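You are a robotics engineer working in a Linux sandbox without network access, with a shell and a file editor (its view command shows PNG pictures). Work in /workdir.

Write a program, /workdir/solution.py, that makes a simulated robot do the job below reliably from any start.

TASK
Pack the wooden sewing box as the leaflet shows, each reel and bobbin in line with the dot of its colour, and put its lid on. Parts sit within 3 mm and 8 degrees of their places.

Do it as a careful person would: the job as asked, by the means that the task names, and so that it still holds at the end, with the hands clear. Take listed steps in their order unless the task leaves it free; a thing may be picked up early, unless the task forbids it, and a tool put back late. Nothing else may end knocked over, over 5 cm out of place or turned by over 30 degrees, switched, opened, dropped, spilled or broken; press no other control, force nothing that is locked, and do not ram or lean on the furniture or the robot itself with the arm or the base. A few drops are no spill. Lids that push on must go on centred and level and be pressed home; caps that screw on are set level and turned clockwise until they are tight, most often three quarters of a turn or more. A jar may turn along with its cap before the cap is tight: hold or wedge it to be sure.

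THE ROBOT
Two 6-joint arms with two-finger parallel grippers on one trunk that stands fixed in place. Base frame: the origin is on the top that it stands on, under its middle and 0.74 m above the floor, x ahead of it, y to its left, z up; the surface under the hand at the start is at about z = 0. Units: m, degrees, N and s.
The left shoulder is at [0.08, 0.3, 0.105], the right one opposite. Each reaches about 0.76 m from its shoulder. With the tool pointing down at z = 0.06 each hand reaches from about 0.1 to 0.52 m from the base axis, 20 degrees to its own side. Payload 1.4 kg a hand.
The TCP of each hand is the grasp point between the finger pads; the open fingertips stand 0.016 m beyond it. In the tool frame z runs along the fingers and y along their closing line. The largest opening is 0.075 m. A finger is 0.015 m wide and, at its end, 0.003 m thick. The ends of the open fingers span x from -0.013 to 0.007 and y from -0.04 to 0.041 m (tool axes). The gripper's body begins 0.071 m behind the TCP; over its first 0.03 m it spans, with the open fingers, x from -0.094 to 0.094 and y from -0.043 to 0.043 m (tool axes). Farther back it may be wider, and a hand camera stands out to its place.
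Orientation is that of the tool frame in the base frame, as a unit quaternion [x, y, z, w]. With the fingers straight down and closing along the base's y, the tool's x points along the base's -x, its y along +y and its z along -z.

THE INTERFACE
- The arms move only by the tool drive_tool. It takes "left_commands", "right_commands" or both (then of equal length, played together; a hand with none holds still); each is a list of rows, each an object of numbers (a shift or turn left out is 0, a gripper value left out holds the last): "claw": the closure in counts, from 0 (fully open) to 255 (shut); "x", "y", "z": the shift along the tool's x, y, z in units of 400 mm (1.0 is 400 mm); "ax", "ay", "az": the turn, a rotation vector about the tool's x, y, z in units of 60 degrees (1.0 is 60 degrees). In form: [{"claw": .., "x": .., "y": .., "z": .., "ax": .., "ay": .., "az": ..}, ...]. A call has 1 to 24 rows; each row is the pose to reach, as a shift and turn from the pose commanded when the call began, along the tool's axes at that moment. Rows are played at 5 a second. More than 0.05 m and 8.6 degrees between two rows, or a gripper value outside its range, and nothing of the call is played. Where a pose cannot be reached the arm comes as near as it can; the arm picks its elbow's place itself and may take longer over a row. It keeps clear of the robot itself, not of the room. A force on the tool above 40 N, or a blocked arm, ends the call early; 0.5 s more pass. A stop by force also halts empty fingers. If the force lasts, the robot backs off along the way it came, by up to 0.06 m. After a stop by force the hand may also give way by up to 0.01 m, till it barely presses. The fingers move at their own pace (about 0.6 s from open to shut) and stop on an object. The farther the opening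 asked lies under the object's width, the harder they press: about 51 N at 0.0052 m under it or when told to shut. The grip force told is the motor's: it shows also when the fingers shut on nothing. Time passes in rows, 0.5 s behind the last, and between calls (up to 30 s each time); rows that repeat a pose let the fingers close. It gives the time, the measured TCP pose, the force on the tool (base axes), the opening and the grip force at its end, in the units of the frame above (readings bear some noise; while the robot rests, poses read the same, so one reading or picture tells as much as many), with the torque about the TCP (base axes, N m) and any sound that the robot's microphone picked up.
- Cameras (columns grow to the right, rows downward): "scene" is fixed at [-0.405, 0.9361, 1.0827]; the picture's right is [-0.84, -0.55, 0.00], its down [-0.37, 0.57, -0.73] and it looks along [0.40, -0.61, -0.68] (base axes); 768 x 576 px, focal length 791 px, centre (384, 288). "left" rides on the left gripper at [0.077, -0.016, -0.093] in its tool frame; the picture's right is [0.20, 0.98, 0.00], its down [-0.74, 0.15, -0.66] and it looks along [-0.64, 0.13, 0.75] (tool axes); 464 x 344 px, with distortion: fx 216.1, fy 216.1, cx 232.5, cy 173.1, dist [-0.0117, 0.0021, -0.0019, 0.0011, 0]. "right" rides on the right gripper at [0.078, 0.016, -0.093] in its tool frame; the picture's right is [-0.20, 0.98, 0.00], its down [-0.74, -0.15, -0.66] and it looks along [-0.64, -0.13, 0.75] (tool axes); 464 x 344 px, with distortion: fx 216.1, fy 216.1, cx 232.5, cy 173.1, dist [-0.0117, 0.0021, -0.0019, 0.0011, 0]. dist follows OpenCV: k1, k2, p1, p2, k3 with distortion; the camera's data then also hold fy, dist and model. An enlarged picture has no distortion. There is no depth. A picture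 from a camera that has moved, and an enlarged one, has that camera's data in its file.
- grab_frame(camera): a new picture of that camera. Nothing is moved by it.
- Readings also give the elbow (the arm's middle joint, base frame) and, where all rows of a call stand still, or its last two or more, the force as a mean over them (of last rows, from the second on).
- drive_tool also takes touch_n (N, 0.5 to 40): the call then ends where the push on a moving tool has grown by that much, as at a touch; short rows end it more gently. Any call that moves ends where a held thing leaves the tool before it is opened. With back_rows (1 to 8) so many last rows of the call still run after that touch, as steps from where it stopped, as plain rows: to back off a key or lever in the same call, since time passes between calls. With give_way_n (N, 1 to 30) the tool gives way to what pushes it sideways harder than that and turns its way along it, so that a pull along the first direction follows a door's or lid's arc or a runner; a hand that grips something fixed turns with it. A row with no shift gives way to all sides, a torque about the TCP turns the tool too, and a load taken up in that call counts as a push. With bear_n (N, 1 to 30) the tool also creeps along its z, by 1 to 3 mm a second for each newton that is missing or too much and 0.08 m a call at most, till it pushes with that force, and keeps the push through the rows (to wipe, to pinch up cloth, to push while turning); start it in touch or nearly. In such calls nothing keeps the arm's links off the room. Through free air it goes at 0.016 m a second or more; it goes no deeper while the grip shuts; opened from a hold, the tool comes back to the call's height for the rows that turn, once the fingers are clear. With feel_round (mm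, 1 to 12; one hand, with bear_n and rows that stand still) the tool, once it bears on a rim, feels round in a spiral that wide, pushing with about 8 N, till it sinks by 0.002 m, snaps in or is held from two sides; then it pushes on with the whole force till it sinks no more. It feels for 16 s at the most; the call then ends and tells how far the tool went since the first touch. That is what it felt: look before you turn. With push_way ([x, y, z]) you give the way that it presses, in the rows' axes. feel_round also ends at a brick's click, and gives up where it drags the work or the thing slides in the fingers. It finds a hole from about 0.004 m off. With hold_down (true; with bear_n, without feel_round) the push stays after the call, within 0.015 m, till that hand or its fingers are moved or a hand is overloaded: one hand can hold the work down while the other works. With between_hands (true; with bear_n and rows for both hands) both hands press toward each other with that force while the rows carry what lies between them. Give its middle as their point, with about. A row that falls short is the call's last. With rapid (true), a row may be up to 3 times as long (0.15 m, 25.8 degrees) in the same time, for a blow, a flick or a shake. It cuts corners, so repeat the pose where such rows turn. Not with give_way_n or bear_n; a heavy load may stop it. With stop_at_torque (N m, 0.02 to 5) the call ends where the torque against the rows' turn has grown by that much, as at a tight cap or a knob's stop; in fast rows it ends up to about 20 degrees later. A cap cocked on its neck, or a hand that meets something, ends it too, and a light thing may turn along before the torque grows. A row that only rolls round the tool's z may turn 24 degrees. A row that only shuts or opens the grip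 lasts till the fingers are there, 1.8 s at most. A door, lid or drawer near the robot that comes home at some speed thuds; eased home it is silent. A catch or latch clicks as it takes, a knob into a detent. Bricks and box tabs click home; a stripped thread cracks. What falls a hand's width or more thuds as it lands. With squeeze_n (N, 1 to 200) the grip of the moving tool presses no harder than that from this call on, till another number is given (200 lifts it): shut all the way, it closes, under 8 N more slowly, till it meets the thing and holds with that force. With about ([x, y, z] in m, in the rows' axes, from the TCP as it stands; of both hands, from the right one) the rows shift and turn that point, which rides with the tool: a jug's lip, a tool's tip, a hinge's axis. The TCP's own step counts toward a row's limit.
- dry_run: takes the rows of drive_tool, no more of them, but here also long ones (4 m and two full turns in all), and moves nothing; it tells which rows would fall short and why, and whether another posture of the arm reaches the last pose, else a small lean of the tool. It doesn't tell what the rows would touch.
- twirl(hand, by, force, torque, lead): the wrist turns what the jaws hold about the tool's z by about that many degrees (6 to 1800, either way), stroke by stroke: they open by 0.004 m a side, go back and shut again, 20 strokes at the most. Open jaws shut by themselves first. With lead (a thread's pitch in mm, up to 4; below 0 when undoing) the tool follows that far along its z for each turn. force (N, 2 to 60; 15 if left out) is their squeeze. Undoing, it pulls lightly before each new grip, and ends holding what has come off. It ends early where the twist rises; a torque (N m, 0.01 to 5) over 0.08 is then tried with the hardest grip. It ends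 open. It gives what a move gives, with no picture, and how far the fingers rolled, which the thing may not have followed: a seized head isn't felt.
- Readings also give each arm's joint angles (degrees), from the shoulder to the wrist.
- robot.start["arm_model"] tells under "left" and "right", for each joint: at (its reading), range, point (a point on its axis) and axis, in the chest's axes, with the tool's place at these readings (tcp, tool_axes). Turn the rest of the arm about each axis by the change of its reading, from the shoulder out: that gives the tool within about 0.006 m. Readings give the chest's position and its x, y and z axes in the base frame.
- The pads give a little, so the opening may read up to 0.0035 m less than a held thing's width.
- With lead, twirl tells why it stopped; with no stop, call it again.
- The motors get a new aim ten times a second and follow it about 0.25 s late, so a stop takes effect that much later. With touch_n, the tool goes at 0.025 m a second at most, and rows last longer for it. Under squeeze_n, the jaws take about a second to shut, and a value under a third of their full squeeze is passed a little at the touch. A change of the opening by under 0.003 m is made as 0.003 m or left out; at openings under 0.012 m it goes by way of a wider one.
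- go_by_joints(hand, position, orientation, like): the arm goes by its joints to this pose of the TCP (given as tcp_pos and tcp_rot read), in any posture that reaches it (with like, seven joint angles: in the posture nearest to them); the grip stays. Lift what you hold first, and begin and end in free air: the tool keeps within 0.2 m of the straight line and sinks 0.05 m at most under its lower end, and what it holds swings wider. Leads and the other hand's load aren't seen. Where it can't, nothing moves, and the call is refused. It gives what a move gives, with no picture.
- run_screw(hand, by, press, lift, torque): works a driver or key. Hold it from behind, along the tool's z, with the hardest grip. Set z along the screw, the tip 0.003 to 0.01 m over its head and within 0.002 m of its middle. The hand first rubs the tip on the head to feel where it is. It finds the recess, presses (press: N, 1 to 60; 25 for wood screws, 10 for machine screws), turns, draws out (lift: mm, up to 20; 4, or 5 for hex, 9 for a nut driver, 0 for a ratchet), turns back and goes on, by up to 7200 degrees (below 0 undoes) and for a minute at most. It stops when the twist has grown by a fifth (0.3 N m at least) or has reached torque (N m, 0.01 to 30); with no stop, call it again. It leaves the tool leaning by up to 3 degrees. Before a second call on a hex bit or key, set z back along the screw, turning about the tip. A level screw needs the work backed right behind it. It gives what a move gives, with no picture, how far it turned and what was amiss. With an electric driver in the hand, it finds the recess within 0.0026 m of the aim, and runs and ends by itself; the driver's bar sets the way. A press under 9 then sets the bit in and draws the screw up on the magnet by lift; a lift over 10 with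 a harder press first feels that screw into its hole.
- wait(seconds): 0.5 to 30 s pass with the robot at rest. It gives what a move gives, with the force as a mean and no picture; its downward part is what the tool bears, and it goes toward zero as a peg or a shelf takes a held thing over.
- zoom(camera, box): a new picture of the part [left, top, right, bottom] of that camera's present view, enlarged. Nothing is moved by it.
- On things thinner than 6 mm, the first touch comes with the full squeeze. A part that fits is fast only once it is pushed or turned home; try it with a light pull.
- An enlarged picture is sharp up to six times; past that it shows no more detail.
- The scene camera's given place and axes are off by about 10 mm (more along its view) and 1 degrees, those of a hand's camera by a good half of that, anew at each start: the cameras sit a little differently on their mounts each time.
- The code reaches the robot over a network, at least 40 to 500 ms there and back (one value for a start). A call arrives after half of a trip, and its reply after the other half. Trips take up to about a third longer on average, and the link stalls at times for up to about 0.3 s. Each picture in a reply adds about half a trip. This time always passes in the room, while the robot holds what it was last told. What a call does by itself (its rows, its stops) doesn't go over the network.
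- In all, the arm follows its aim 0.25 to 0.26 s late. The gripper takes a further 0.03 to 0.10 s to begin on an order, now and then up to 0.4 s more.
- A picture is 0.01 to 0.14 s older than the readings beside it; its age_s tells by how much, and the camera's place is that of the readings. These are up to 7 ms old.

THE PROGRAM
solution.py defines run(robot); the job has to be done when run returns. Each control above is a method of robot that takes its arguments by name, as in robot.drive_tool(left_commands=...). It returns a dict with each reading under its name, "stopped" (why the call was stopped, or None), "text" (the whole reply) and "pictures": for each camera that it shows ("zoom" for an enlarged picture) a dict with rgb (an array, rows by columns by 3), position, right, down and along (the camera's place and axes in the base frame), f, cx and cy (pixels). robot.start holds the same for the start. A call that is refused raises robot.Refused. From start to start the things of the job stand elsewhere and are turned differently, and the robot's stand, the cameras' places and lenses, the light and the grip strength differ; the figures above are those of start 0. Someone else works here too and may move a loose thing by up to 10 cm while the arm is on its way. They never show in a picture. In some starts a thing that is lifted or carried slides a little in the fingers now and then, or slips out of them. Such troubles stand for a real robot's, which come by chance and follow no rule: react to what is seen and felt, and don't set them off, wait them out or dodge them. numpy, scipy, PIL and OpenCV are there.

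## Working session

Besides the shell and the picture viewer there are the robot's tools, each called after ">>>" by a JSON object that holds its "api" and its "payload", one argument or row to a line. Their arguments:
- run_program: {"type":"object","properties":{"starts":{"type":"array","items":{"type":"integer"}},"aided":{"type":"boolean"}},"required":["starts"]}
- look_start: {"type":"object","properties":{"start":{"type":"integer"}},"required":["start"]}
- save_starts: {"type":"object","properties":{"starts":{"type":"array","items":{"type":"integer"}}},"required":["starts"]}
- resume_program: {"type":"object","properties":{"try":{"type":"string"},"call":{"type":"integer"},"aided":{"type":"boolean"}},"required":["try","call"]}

Start 0 reads:
time: 0.0
left_tcp_pos: [0.3981, 0.296, 0.1081]
left_tcp_rot: [0.0, 1.0, -0.003, -0.009]
left_contact_force: [0.5, 0.5, -0.2]
left_torque: [0.01, 0.0, -0.04]
left_opening: 0.0751
left_gripper_force: 0.1
left_joint angles: [0.4, 25.7, 0.0, 77.0, 78.3, 89.7, 0.4]
left_elbow: [0.194, 0.299, 0.3429]
right_tcp_pos: [0.3979, -0.2967, 0.1168]
right_tcp_rot: [0.0, 1.0, 0.003, -0.017]
right_contact_force: [-1.3, 0.1, -0.6]
right_torque: [0.02, -0.02, -0.02]
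right_opening: 0.0751
right_gripper_force: 0.2
right_joint angles: [0.4, 26.6, 0.0, 74.0, 81.4, 89.7, 0.4]
right_elbow: [0.1979, -0.2991, 0.341]
chest position: [0.0, 0.0001, 0.1051]
chest axes: [[1.0, 0.0, 0.0], [0.0, 1.0, 0.0], [0.0, 0.0, 1.0]]
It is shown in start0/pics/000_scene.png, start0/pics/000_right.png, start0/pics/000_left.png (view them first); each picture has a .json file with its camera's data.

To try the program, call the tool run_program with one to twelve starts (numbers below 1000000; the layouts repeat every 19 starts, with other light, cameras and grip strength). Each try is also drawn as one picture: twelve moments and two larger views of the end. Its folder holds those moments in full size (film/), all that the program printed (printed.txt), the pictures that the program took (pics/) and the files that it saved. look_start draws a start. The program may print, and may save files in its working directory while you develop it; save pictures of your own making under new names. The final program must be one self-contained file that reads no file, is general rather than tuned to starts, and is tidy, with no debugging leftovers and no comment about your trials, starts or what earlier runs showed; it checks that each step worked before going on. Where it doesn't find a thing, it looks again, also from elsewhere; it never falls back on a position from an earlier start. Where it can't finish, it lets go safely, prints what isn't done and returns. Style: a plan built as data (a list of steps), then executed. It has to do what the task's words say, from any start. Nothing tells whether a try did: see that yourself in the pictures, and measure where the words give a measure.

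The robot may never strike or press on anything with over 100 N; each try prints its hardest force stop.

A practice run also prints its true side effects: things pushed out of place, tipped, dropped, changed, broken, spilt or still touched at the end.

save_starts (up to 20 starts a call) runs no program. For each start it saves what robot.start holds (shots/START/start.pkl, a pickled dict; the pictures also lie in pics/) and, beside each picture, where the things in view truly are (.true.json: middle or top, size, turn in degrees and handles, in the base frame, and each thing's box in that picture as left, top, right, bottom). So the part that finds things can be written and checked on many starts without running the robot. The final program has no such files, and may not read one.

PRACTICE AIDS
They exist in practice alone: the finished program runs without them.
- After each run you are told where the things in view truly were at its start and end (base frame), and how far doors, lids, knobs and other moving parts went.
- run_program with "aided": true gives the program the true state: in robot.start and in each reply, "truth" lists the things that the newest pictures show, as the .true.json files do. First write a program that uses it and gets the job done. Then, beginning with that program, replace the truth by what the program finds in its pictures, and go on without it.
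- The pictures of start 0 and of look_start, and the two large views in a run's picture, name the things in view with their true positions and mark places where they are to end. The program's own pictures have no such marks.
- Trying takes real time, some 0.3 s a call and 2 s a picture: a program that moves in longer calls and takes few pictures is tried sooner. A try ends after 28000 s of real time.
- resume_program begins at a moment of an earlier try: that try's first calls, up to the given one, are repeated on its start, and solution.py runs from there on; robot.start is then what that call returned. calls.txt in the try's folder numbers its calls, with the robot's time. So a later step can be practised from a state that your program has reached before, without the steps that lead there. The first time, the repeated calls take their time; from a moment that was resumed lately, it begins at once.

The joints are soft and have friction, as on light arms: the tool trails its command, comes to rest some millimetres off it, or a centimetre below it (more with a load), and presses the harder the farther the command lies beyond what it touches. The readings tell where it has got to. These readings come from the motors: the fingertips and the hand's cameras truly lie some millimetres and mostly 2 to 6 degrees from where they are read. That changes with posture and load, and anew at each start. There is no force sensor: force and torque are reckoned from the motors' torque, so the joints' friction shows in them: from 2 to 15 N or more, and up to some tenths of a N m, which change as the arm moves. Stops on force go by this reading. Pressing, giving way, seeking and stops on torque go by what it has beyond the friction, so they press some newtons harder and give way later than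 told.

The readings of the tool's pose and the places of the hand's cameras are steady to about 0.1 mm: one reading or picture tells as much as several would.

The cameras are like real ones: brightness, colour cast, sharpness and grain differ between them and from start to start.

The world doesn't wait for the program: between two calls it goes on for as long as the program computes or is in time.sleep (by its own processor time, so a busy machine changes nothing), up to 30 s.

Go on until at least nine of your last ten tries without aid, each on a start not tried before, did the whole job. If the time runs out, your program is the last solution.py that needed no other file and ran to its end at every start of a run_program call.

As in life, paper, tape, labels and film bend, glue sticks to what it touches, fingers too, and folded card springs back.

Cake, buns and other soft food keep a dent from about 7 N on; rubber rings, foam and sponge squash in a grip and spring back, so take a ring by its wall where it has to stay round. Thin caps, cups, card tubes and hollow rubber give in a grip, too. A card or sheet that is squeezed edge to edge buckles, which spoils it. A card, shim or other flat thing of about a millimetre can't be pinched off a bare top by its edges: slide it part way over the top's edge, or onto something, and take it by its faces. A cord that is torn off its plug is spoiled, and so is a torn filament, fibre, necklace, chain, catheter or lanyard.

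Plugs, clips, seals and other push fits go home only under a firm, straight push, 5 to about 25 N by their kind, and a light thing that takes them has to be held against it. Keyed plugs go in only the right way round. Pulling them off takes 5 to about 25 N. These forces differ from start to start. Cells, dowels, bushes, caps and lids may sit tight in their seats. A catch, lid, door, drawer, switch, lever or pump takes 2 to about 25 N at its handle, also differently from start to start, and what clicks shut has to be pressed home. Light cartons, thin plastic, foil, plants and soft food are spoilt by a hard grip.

```bash
cd /workdir; ls -laR . | head -50; cat start0/pics/*.json; nproc; python3 -V
```

```text
.:
total 16
drwxr-xr-x  4 agent agent 4096 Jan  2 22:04 .
drwxr-xr-x 22 root  root  4096 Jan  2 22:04 ..
drwxr-xr-x  2 agent agent 4096 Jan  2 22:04 pics
drwxr-xr-x  3 agent agent 4096 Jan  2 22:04 start0

./pics:
total 8
drwxr-xr-x 2 agent agent 4096 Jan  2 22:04 .
drwxr-xr-x 4 agent agent 4096 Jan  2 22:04 ..

./start0:
total 12
drwxr-xr-x 3 agent agent 4096 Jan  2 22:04 .
drwxr-xr-x 4 agent agent 4096 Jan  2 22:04 ..
drwxr-xr-x 2 agent agent 4096 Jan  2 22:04 pics

./start0/pics:
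total 1032
drwxr-xr-x 2 agent agent   4096 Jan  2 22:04 .
drwxr-xr-x 3 agent agent   4096 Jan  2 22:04 ..
-rw-r--r-- 1 agent agent    277 Jan  1  1970 000_left.json
-rw-r--r-- 1 agent agent 199870 Jan  1  1970 000_left.png
-rw-r--r-- 1 agent agent    279 Jan  1  1970 000_right.json
-rw-r--r-- 1 agent agent 223353 Jan  1  1970 000_right.png
-rw-r--r-- 1 agent agent    197 Jan  1  1970 000_scene.json
-rw-r--r-- 1 agent agent 608574 Jan  1  1970 000_scene.png
{"position": [0.3248, 0.2806, 0.2025], "right": [-0.201, 0.9796, -0.0011], "down": [0.7507, 0.1548, 0.6423], "along": [0.6293, 0.1283, -0.7664], "f": 216.1, "cx": 232.5, "cy": 173.1, "fy": 216.1, "dist": [-0.0117, 0.0021, -0.0019, 0.0011, 0], "model": "radial", "age_s": 0.041}{"position": [0.3234, -0.281, 0.2124], "right": [0.2047, 0.9789, -0.0009], "down": [0.7595, -0.1583, 0.6308], "along": [0.6174, -0.1298, -0.7758], "f": 216.1, "cx": 232.5, "cy": 173.1, "fy": 216.1, "dist": [-0.0117, 0.0021, -0.0019, 0.0011, 0], "model": "radial", "age_s": 0.022}{"position": [-0.405, 0.9361, 1.0827], "right": [-0.8382, -0.5453, 0.0], "down": [-0.3735, 0.574, -0.7287], "along": [0.3974, -0.6108, -0.6848], "f": 791.3, "cx": 384.0, "cy": 288.0, "age_s": 0.11}2
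Python 3.13.15
```

View /workdir/start0/pics/000_scene.png

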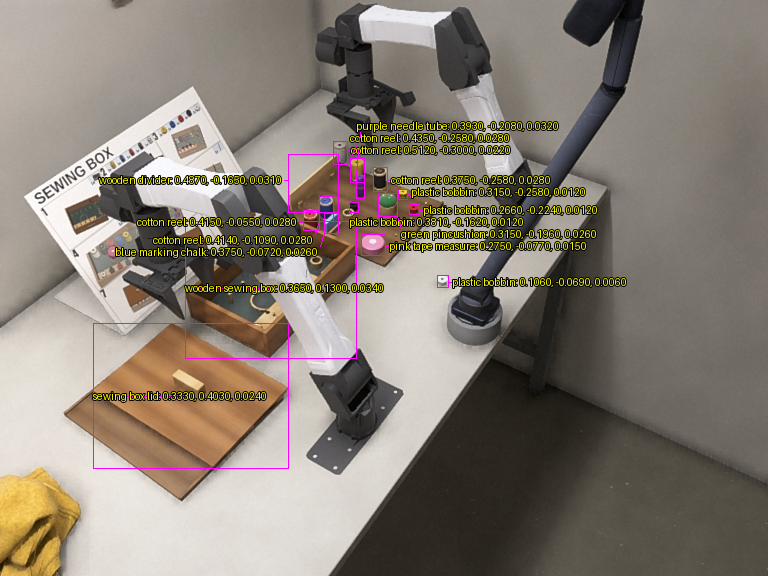

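View /workdir/start0/pics/000_right.png

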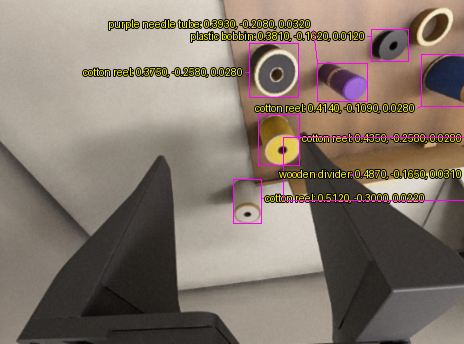

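View /workdir/start0/pics/000_left.png

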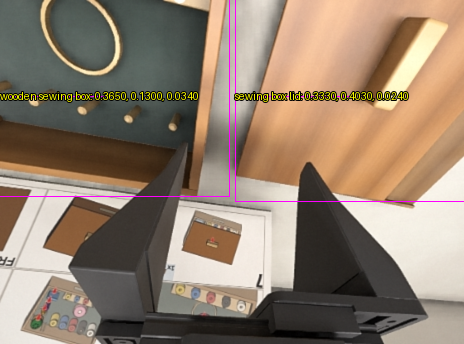

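>>> {"api": "save_starts", "payload": {
  "starts": [0,1,2,3,4,5,6,7,8,9,10,11,12,13,14,15,16,17,18]
}}

```text
shots/0: start.pkl, pics/000_scene.true.json, pics/000_right.true.json, pics/000_left.true.json
shots/1: start.pkl, pics/000_scene.true.json, pics/000_right.true.json, pics/000_left.true.json
shots/2: start.pkl, pics/000_scene.true.json, pics/000_right.true.json, pics/000_left.true.json
shots/3: start.pkl, pics/000_scene.true.json, pics/000_right.true.json, pics/000_left.true.json
shots/4: start.pkl, pics/000_scene.true.json, pics/000_right.true.json, pics/000_left.true.json
shots/5: start.pkl, pics/000_scene.true.json, pics/000_right.true.json, pics/000_left.true.json
shots/6: start.pkl, pics/000_scene.true.json, pics/000_right.true.json, pics/000_left.true.json
shots/7: start.pkl, pics/000_scene.true.json, pics/000_right.true.json, pics/000_left.true.json
shots/8: start.pkl, pics/000_scene.true.json, pics/000_right.true.json, pics/000_left.true.json
shots/9: start.pkl, pics/000_scene.true.json, pics/000_right.true.json, pics/000_left.true.json
shots/10: start.pkl, pics/000_scene.true.json, pics/000_right.true.json, pics/000_left.true.json
shots/11: start.pkl, pics/000_scene.true.json, pics/000_right.true.json, pics/000_left.true.json
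shots/12: start.pkl, pics/000_scene.true.json, pics/000_right.true.json, pics/000_left.true.json
shots/13: start.pkl, pics/000_scene.true.json, pics/000_right.true.json, pics/000_left.true.json
shots/14: start.pkl, pics/000_scene.true.json, pics/000_right.true.json, pics/000_left.true.json
shots/15: start.pkl, pics/000_scene.true.json, pics/000_right.true.json, pics/000_left.true.json
shots/16: start.pkl, pics/000_scene.true.json, pics/000_right.true.json, pics/000_left.true.json
shots/17: start.pkl, pics/000_scene.true.json, pics/000_right.true.json, pics/000_left.true.json
shots/18: start.pkl, pics/000_scene.true.json, pics/000_right.true.json, pics/000_left.true.json
```

```bash
cd /workdir; ls shots/0 shots/0/pics; python3 -c "
import json
d=json.load(open('shots/0/pics/000_scene.true.json'))
for x in (d if isinstance(d,list) else d.items()): print(x)
"; python3 -c "
import pickle
d=pickle.load(open('shots/0/start.pkl','rb'))
for k,v in d.items():
    if k!='pictures': print(k, v)
print({k:{a:(b if a!='rgb' else b.shape) for a,b in v.items()} for k,v in d['pictures'].items()})
"
```

```text
shots/0:
pics
start.pkl

shots/0/pics:
000_left.json
000_left.png
000_left.true.json
000_right.json
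000_right.png
000_right.true.json
000_scene.json
000_scene.png
000_scene.true.json
('time_s', 0.0)
('things', [{'name': 'wooden sewing box', 'centre': [0.365, 0.13, 0.034], 'size': [0.276, 0.19, 0.068], 'yaw': -90.0, 'tilt': 0, 'foot_top_z': [0.0, 0.068], 'box': [185, 221, 356, 358]}, {'name': 'cotton reel', 'centre': [0.512, -0.3, 0.022], 'size': [0.03, 0.03, 0.044], 'yaw': -55.0, 'tilt': 0, 'foot_top_z': [0.0, 0.044], 'box': [333, 141, 347, 164]}, {'name': 'plastic bobbin', 'centre': [0.106, -0.069, 0.006], 'size': [0.021, 0.02, 0.012], 'yaw': 118.0, 'tilt': 0, 'foot_top_z': [0.0, 0.012], 'box': [437, 275, 448, 287]}, {'name': 'cotton reel', 'centre': [0.375, -0.258, 0.028], 'size': [0.03, 0.03, 0.044], 'yaw': -90.0, 'tilt': 0, 'foot_top_z': [0.006, 0.05], 'box': [373, 167, 387, 191]}, {'name': 'plastic bobbin', 'centre': [0.381, -0.162, 0.012], 'size': [0.021, 0.02, 0.012], 'yaw': 155.0, 'tilt': 0, 'foot_top_z': [0.006, 0.018], 'box': [349, 202, 358, 212]}, {'name': 'cotton reel', 'centre': [0.415, -0.055, 0.028], 'size': [0.03, 0.03, 0.044], 'yaw': 77.0, 'tilt': 0, 'foot_top_z': [0.006, 0.05], 'box': [303, 210, 319, 230]}, {'name': 'plastic bobbin', 'centre': [0.266, -0.224, 0.012], 'size': [0.021, 0.02, 0.012], 'yaw': -117.0, 'tilt': 0, 'foot_top_z': [0.006, 0.018], 'box': [409, 204, 419, 214]}, {'name': 'cotton reel', 'centre': [0.414, -0.109, 0.028], 'size': [0.03, 0.03, 0.044], 'yaw': 5.0, 'tilt': 0, 'foot_top_z': [0.006, 0.05], 'box': [319, 196, 333, 221]}, {'name': 'cotton reel', 'centre': [0.435, -0.258, 0.028], 'size': [0.03, 0.03, 0.044], 'yaw': -90.0, 'tilt': 0, 'foot_top_z': [0.006, 0.05], 'box': [350, 158, 364, 182]}, {'name': 'plastic bobbin', 'centre': [0.315, -0.258, 0.012], 'size': [0.021, 0.02, 0.012], 'yaw': -90.0, 'tilt': 0, 'foot_top_z': [0.006, 0.018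], 'box': [398, 189, 407, 199]}, {'name': 'pink tape measure', 'centre': [0.275, -0.077, 0.015], 'size': [0.048, 0.048, 0.018], 'yaw': 57.0, 'tilt': 0, 'foot_top_z': [0.006, 0.024], 'box': [361, 234, 385, 255]}, {'name': 'green pincushion', 'centre': [0.315, -0.196, 0.026], 'size': [0.04, 0.04, 0.04], 'yaw': -90.0, 'tilt': 0, 'foot_top_z': [0.006, 0.047], 'box': [378, 193, 397, 216]}, {'name': 'purple needle tube', 'centre': [0.393, -0.208, 0.032], 'size': [0.016, 0.016, 0.052], 'yaw': 159.0, 'tilt': 0, 'foot_top_z': [0.006, 0.058], 'box': [356, 175, 364, 198]}, {'name': 'blue marking chalk', 'centre': [0.375, -0.072, 0.026], 'size': [0.04, 0.008, 0.04], 'yaw': -90.0, 'tilt': 0, 'foot_top_z': [0.006, 0.046], 'box': [324, 213, 338, 233]}, {'name': 'wooden divider', 'centre': [0.487, -0.165, 0.031], 'size': [0.005, 0.173, 0.05], 'yaw': 0.0, 'tilt': 0, 'foot_top_z': [0.006, 0.056], 'box': [288, 154, 338, 212]}, {'name': 'sewing box lid', 'centre': [0.333, 0.403, 0.024], 'size': [0.276, 0.19, 0.036], 'yaw': 179.0, 'tilt': 0, 'foot_top_z': [0.006, 0.042], 'box': [93, 323, 288, 468]}])
stopped None
text time: 0.0
left_tcp_pos: [0.3981, 0.296, 0.1081]
left_tcp_rot: [0.0, 1.0, -0.003, -0.009]
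left_contact_force: [0.5, 0.5, -0.2]
left_torque: [0.01, 0.0, -0.04]
left_opening: 0.0751
left_gripper_force: 0.1
left_joint angles: [0.4, 25.7, 0.0, 77.0, 78.3, 89.7, 0.4]
left_elbow: [0.194, 0.299, 0.3429]
right_tcp_pos: [0.3979, -0.2967, 0.1168]
right_tcp_rot: [0.0, 1.0, 0.003, -0.017]
right_contact_force: [-1.3, 0.1, -0.6]
right_torque: [0.02, -0.02, -0.02]
right_opening: 0.0751
right_gripper_force: 0.2
right_joint angles: [0.4, 26.6, 0.0, 74.0, 81.4, 89.7, 0.4]
right_elbow: [0.1979, -0.2991, 0.341]
chest position: [0.0, 0.0001, 0.1051]
chest axes: [[1.0, 0.0, 0.0], [0.0, 1.0, 0.0], [0.0, 0.0, 1.0]]
time 0.0
left_tcp_pos [0.3981, 0.296, 0.1081]
left_tcp_rot [0.0, 1.0, -0.003, -0.009]
left_contact_force [0.5, 0.5, -0.2]
left_torque [0.01, 0.0, -0.04]
left_opening 0.0751
left_gripper_force 0.1
left_joint angles [0.4, 25.7, 0.0, 77.0, 78.3, 89.7, 0.4]
left_elbow [0.194, 0.299, 0.3429]
right_tcp_pos [0.3979, -0.2967, 0.1168]
right_tcp_rot [0.0, 1.0, 0.003, -0.017]
right_contact_force [-1.3, 0.1, -0.6]
right_torque [0.02, -0.02, -0.02]
right_opening 0.0751
right_gripper_force 0.2
right_joint angles [0.4, 26.6, 0.0, 74.0, 81.4, 89.7, 0.4]
right_elbow [0.1979, -0.2991, 0.341]
chest position [0.0, 0.0001, 0.1051]
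chest axes [[1.0, 0.0, 0.0], [0.0, 1.0, 0.0], [0.0, 0.0, 1.0]]
arm_model {'left': {'at': [0.42, 25.67, 0.0, 77.02, 78.34, 89.67, 0.41], 'range': [[-148.0, 173.0], [-88.0, 118.0], [0.0, 0.0], [2.0, 175.0], [-88.0, 88.0], [2.0, 178.0], [-118.0, 118.0]], 'point': [[0.06, 0.3, -0.0409], [0.08, 0.2998, 0.0], [0.08, 0.2998, 0.0], [0.1944, 0.299, 0.238], [0.4466, 0.2971, 0.2427], [0.4847, 0.2969, 0.168], [0.4446, 0.297, 0.1334]], 'axis': [[0.0, 0.0, -1.0], [0.0074, 1.0, 0.0], [0.0, 0.0, 0.0], [0.0074, 1.0, 0.0], [0.0074, 1.0, 0.0], [0.9998, -0.0074, -0.018], [0.0181, 0.0056, 0.9998]], 'slides': [False, False, False, False, False, False, False], 'tcp': [0.3982, 0.2962, 0.0032], 'tool_axes': [[-0.9998, 0.0002, 0.0181], [0.0001, 1.0, -0.0056], [-0.0181, -0.0056, -0.9998]]}, 'right': {'at': [0.37, 26.57, 0.0, 73.95, 81.37, 89.67, 0.38], 'range': [[-148.0, 173.0], [-88.0, 118.0], [0.0, 0.0], [2.0, 175.0], [-88.0, 88.0], [2.0, 178.0], [-118.0, 118.0]], 'point': [[0.06, -0.3, -0.0409], [0.08, -0.2998, 0.0], [0.08, -0.2998, 0.0], [0.1981, -0.2991, 0.2362], [0.4499, -0.2975, 0.2504], [0.4869, -0.2972, 0.1752], [0.4463, -0.2973, 0.1412]], 'axis': [[0.0, 0.0, 1.0], [-0.0064, 1.0, 0.0], [0.0, 0.0, 0.0], [-0.0064, 1.0, 0.0], [-0.0064, 1.0, 0.0], [-0.9994, -0.0064, 0.033], [-0.033, 0.0056, -0.9994]], 'slides': [False, False, False, False, False, False, False], 'tcp': [0.398, -0.2966, 0.0117], 'tool_axes': [[-0.9995, 0.0001, 0.033], [0.0003, 1.0, 0.0056], [-0.033, 0.0056, -0.9994]]}}
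{'scene': {'position': array([-0.405 ,  0.9361,  1.0827]), 'right': array([-0.8382, -0.5453,  0.    ]), 'down': array([-0.3735,  0.574 , -0.7287]), 'along': array([ 0.3974, -0.6108, -0.6848]), 'f': 791.3, 'cx': 384.0, 'cy': 288.0, 'age_s': 0.11, 'rgb': (576, 768, 3)}, 'right': {'position': array([ 0.3234, -0.281 ,  0.2124]), 'right': array([ 2.047e-01,  9.789e-01, -9.000e-04]), 'down': array([ 0.7595, -0.1583,  0.6308]), 'along': array([ 0.6174, -0.1298, -0.7758]), 'f': 216.1, 'cx': 232.5, 'cy': 173.1, 'fy': 216.1, 'dist': array([-0.0117,  0.0021, -0.0019,  0.0011,  0.    ]), 'model': 'radial', 'age_s': 0.022, 'rgb': (344, 464, 3)}, 'left': {'position': array([0.3248, 0.2806, 0.2025]), 'right': array([-0.201 ,  0.9796, -0.0011]), 'down': array([0.7507, 0.1548, 0.6423]), 'along': array([ 0.6293,  0.1283, -0.7664]), 'f': 216.1, 'cx': 232.5, 'cy': 173.1, 'fy': 216.1, 'dist': array([-0.0117,  0.0021, -0.0019,  0.0011,  0.    ]), 'model': 'radial', 'age_s': 0.041, 'rgb': (344, 464, 3)}}
```

View /workdir/shots/0/pics/000_scene.png

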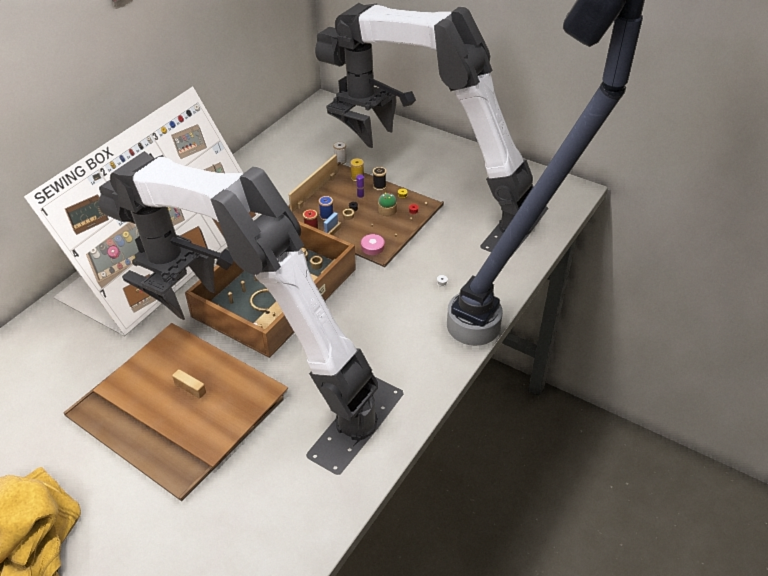

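```bash
cd /workdir; mkdir -p v; python3 -c "
from PIL import Image
for k,ss in enumerate([range(1,5),range(5,9),range(9,13),range(13,17),range(17,19)]):
    W=Image.new('RGB',(1536,1152))
    for i,s in enumerate(ss):
        W.paste(Image.open(f'shots/{s}/pics/000_scene.png'),((i%2)*768,(i//2)*576))
    W.save(f'v/sc{k}.png')
"
python3 -c "
import json
for s in range(19):
    d=json.load(open(f'shots/{s}/pics/000_scene.true.json'))
    print(s, json.load(open(f'shots/{s}/pics/000_scene.json'))['position'])
    if s<5:
      for x in d['things']: print('  ',x['name'],x['centre'],x['size'],x['yaw'],x['tilt'])
"
```

```text
0 [-0.405, 0.9361, 1.0827]
   wooden sewing box [0.365, 0.13, 0.034] [0.276, 0.19, 0.068] -90.0 0
   cotton reel [0.512, -0.3, 0.022] [0.03, 0.03, 0.044] -55.0 0
   plastic bobbin [0.106, -0.069, 0.006] [0.021, 0.02, 0.012] 118.0 0
   cotton reel [0.375, -0.258, 0.028] [0.03, 0.03, 0.044] -90.0 0
   plastic bobbin [0.381, -0.162, 0.012] [0.021, 0.02, 0.012] 155.0 0
   cotton reel [0.415, -0.055, 0.028] [0.03, 0.03, 0.044] 77.0 0
   plastic bobbin [0.266, -0.224, 0.012] [0.021, 0.02, 0.012] -117.0 0
   cotton reel [0.414, -0.109, 0.028] [0.03, 0.03, 0.044] 5.0 0
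   cotton reel [0.435, -0.258, 0.028] [0.03, 0.03, 0.044] -90.0 0
   plastic bobbin [0.315, -0.258, 0.012] [0.021, 0.02, 0.012] -90.0 0
   pink tape measure [0.275, -0.077, 0.015] [0.048, 0.048, 0.018] 57.0 0
   green pincushion [0.315, -0.196, 0.026] [0.04, 0.04, 0.04] -90.0 0
   purple needle tube [0.393, -0.208, 0.032] [0.016, 0.016, 0.052] 159.0 0
   blue marking chalk [0.375, -0.072, 0.026] [0.04, 0.008, 0.04] -90.0 0
   wooden divider [0.487, -0.165, 0.031] [0.005, 0.173, 0.05] 0.0 0
   sewing box lid [0.333, 0.403, 0.024] [0.276, 0.19, 0.036] 179.0 0
1 [0.0174, 0.2187, 1.1555]
   wooden sewing box [0.314, 0.195, 0.034] [0.276, 0.19, 0.068] -166.0 0
   cotton reel [0.435, -0.096, 0.028] [0.03, 0.03, 0.044] -90.0 0
   plastic bobbin [0.246, -0.169, 0.012] [0.021, 0.02, 0.012] 125.0 0
   cotton reel [0.388, -0.109, 0.028] [0.03, 0.03, 0.044] 11.0 0
   plastic bobbin [0.424, 0.009, 0.012] [0.021, 0.02, 0.012] 125.0 0
   cotton reel [0.487, -0.224, 0.015] [0.03, 0.03, 0.044] -180.0 90
   plastic bobbin [0.189, -0.157, 0.006] [0.021, 0.02, 0.012] 98.0 0
   cotton reel [0.435, -0.034, 0.028] [0.03, 0.03, 0.044] -90.0 0
   plastic bobbin [0.151, 0.01, 0.006] [0.021, 0.02, 0.012] -131.0 0
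   cotton reel [0.435, -0.158, 0.028] [0.03, 0.03, 0.044] -90.0 0
   plastic bobbin [0.315, -0.158, 0.012] [0.021, 0.02, 0.012] -90.0 0
   pink tape measure [0.283, 0.005, 0.015] [0.048, 0.048, 0.018] -4.0 0
   green pincushion [0.329, -0.111, 0.026] [0.04, 0.04, 0.04] 77.0 0
   brass thimble [0.396, -0.066, 0.017] [0.018, 0.017, 0.022] 108.0 0
   purple needle tube [0.379, -0.218, 0.008] [0.016, 0.016, 0.052] -1.0 90
   blue marking chalk [0.375, 0.028, 0.026] [0.04, 0.008, 0.04] -90.0 0
2 [-0.0067, 0.2077, 1.1212]
   wooden sewing box [0.369, 0.227, 0.034] [0.276, 0.19, 0.068] 92.0 0
   cotton reel [0.435, -0.096, 0.028] [0.03, 0.03, 0.044] -90.0 0
   plastic bobbin [0.281, -0.19, 0.01] [0.021, 0.02, 0.012] 84.0 27
   cotton reel [0.375, -0.158, 0.028] [0.03, 0.03, 0.044] -90.0 0
   plastic bobbin [0.413, 0.023, 0.012] [0.021, 0.02, 0.012] 104.0 0
   cotton reel [0.307, 0.007, 0.028] [0.03, 0.03, 0.044] -77.0 0
   plastic bobbin [0.194, 0.064, 0.006] [0.021, 0.02, 0.012] 98.0 0
   cotton reel [0.435, -0.034, 0.028] [0.03, 0.03, 0.044] -90.0 0
   plastic bobbin [0.245, 0.042, 0.012] [0.021, 0.02, 0.012] -120.0 0
   cotton reel [0.371, -0.077, 0.028] [0.03, 0.03, 0.044] 51.0 0
   plastic bobbin [0.315, -0.158, 0.012] [0.021, 0.02, 0.012] -90.0 0
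   pink tape measure [0.141, 0.049, 0.009] [0.048, 0.048, 0.018] -94.0 0
   green pincushion [0.315, -0.096, 0.026] [0.04, 0.04, 0.04] -90.0 0
   brass thimble [0.46, -0.2, 0.011] [0.018, 0.017, 0.022] 24.0 0
   purple needle tube [0.436, -0.16, 0.032] [0.016, 0.016, 0.052] -32.0 0
   blue marking chalk [0.375, 0.028, 0.026] [0.04, 0.008, 0.04] -90.0 0
3 [0.0501, 0.2262, 1.1158]
   wooden sewing box [0.392, 0.233, 0.034] [0.276, 0.19, 0.068] -89.0 0
   cotton reel [0.522, -0.092, 0.022] [0.03, 0.03, 0.044] 2.0 0
   plastic bobbin [0.3, -0.195, 0.006] [0.021, 0.02, 0.012] 71.0 0
   cotton reel [0.349, -0.156, 0.028] [0.03, 0.03, 0.044] -169.0 0
   plastic bobbin [0.323, 0.024, 0.012] [0.021, 0.02, 0.012] 91.0 0
   cotton reel [0.435, 0.028, 0.028] [0.03, 0.03, 0.044] -90.0 0
   plastic bobbin [0.081, -0.132, 0.006] [0.021, 0.02, 0.012] -105.0 0
   cotton reel [0.435, -0.034, 0.028] [0.03, 0.03, 0.044] -90.0 0
   plastic bobbin [0.187, 0.032, 0.006] [0.021, 0.02, 0.012] -115.0 0
   cotton reel [0.39, -0.094, 0.028] [0.03, 0.03, 0.044] 174.0 0
   plastic bobbin [0.338, -0.044, 0.012] [0.021, 0.02, 0.012] -122.0 0
   pink tape measure [0.124, -0.021, 0.009] [0.048, 0.048, 0.018] -153.0 0
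   green pincushion [0.315, -0.096, 0.026] [0.04, 0.04, 0.04] -90.0 0
   brass thimble [0.418, 0.066, 0.011] [0.018, 0.017, 0.022] -17.0 0
   purple needle tube [0.451, -0.096, 0.032] [0.016, 0.016, 0.052] 14.0 0
   blue marking chalk [0.375, 0.028, 0.026] [0.04, 0.008, 0.04] -90.0 0
4 [-0.0995, 0.4055, 1.1247]
   wooden sewing box [0.303, 0.236, 0.034] [0.276, 0.19, 0.068] 157.0 0
   cotton reel [0.435, -0.096, 0.028] [0.03, 0.03, 0.044] -90.0 0
   plastic bobbin [0.257, -0.014, 0.012] [0.021, 0.02, 0.012] -123.0 0
   cotton reel [0.374, -0.184, 0.028] [0.03, 0.03, 0.044] -135.0 0
   plastic bobbin [0.315, -0.034, 0.012] [0.021, 0.02, 0.012] -90.0 0
   cotton reel [0.385, -0.064, 0.028] [0.03, 0.03, 0.044] 148.0 0
   plastic bobbin [0.13, 0.016, 0.006] [0.021, 0.02, 0.012] -82.0 0
   cotton reel [0.309, -0.174, 0.028] [0.03, 0.03, 0.044] 120.0 0
   plastic bobbin [0.138, -0.035, 0.006] [0.021, 0.02, 0.012] 156.0 0
   cotton reel [0.435, -0.158, 0.028] [0.03, 0.03, 0.044] -90.0 0
   plastic bobbin [0.313, 0.02, 0.012] [0.021, 0.02, 0.012] -22.0 0
   pink tape measure [0.056, -0.091, 0.009] [0.048, 0.048, 0.018] -8.0 0
   green pincushion [0.315, -0.096, 0.026] [0.04, 0.04, 0.04] -90.0 0
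   brass thimble [0.508, -0.209, 0.008] [0.018, 0.017, 0.022] -1.0 90
   purple needle tube [0.389, -0.129, 0.032] [0.016, 0.016, 0.052] 165.0 0
   blue marking chalk [0.375, 0.028, 0.026] [0.04, 0.008, 0.04] -90.0 0
5 [-0.0376, 0.1028, 1.0377]
6 [-0.112, 0.0208, 1.0829]
7 [-0.4126, 0.7553, 0.6919]
8 [0.0603, 0.174, 1.1566]
9 [-0.0004, 0.1195, 1.109]
10 [-0.108, -0.305, 0.9758]
11 [-0.1037, 0.2856, 1.1224]
12 [-0.0849, 0.1099, 1.1197]
13 [-0.3421, -0.379, 0.834]
14 [-0.2388, -0.2782, 0.8617]
15 [0.0505, 0.2031, 1.1501]
16 [-0.0144, 0.1331, 1.1653]
17 [-0.0743, 0.0546, 1.0919]
18 [-0.0925, 0.0214, 0.6123]
```

View /workdir/v/sc0.png

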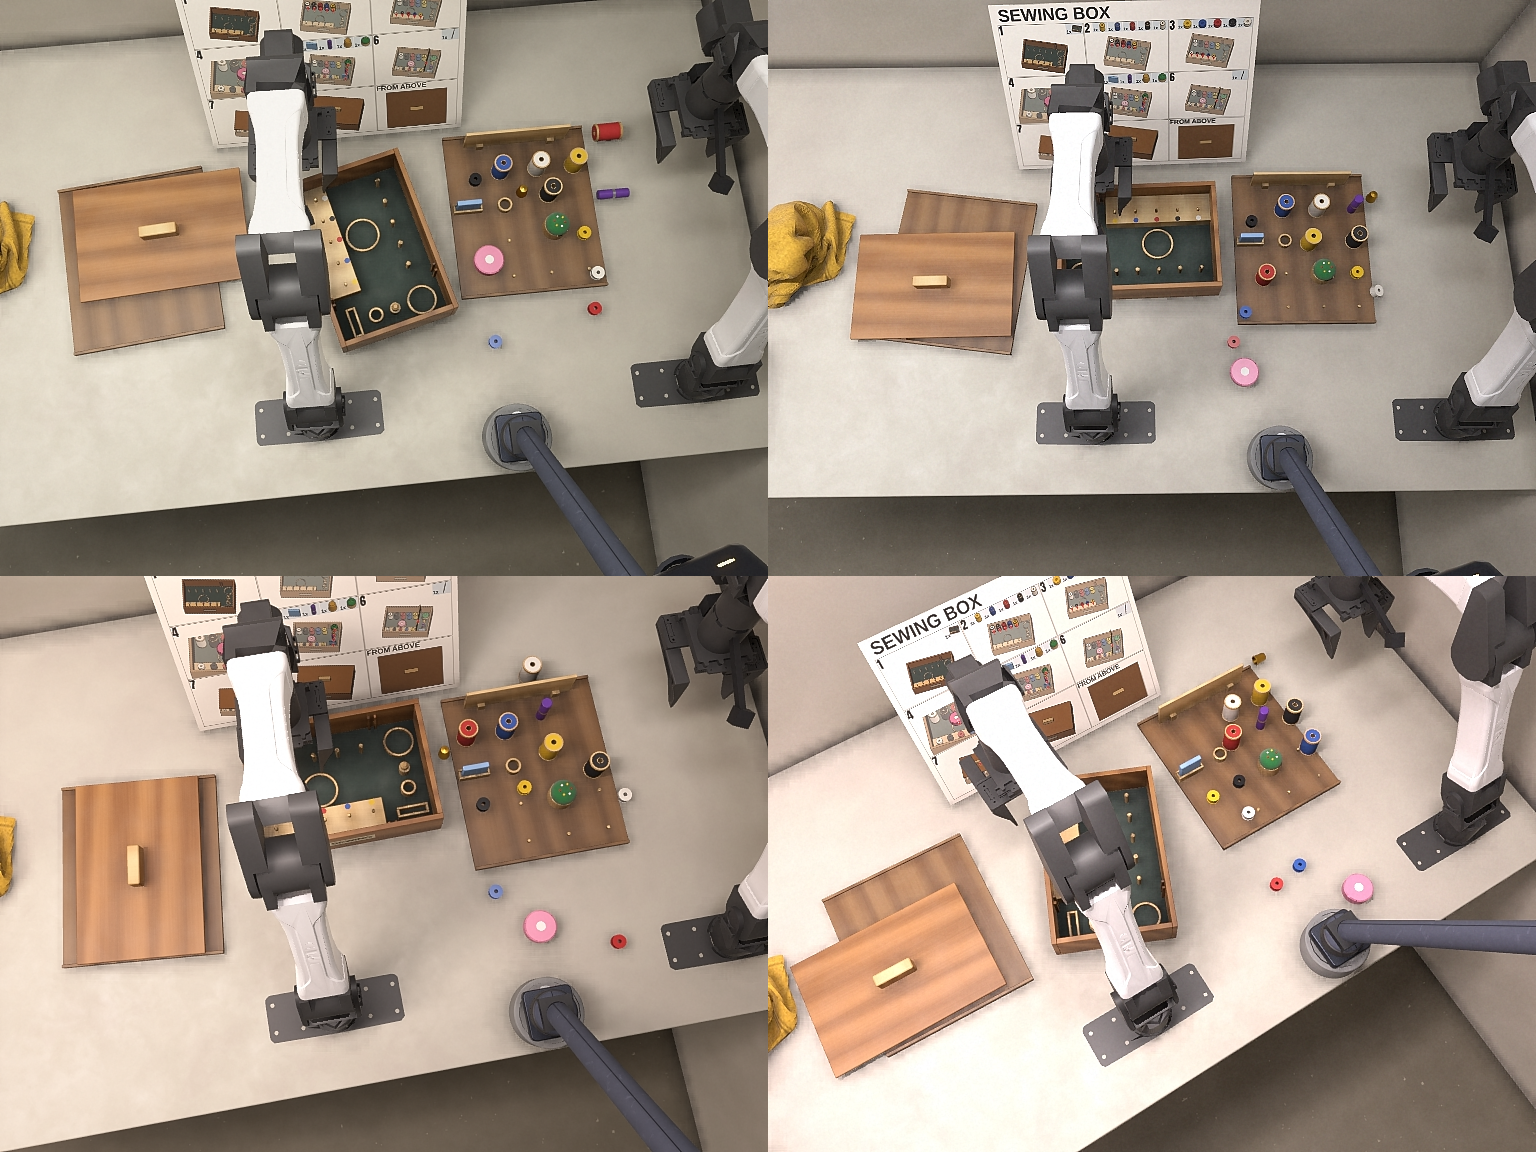

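>>> {"api": "look_start", "payload": {
  "start": 1
}}

```text
time: 0.0
left_tcp_pos: [0.3976, 0.2967, 0.1247]
left_tcp_rot: [-0.001, 1.0, -0.002, -0.011]
left_contact_force: [0.2, -0.5, -0.5]
left_torque: [-0.03, 0.01, 0.0]
left_opening: 0.075
left_gripper_force: 0.1
left_joint angles: [0.4, 25.9, 0.0, 73.0, 82.3, 89.8, 0.5]
left_elbow: [0.195, 0.2989, 0.3432]
right_tcp_pos: [0.3952, -0.2964, 0.1258]
right_tcp_rot: [0.001, 1.0, 0.004, -0.019]
right_contact_force: [0.7, 0.3, -0.1]
right_torque: [0.02, 0.0, -0.01]
right_opening: 0.075
right_gripper_force: 0.0
right_joint angles: [0.4, 26.4, 0.0, 72.3, 83.6, 89.6, 0.4]
right_elbow: [0.1971, -0.2989, 0.342]
chest position: [-0.0002, -0.0, 0.1051]
chest axes: [[1.0, 0.0, 0.0], [0.0, 1.0, 0.0], [0.0, 0.0, 1.0]]
pictures: runs/002_start1/pics/000_scene.png, runs/002_start1/pics/000_right.png, runs/002_start1/pics/000_left.png
```

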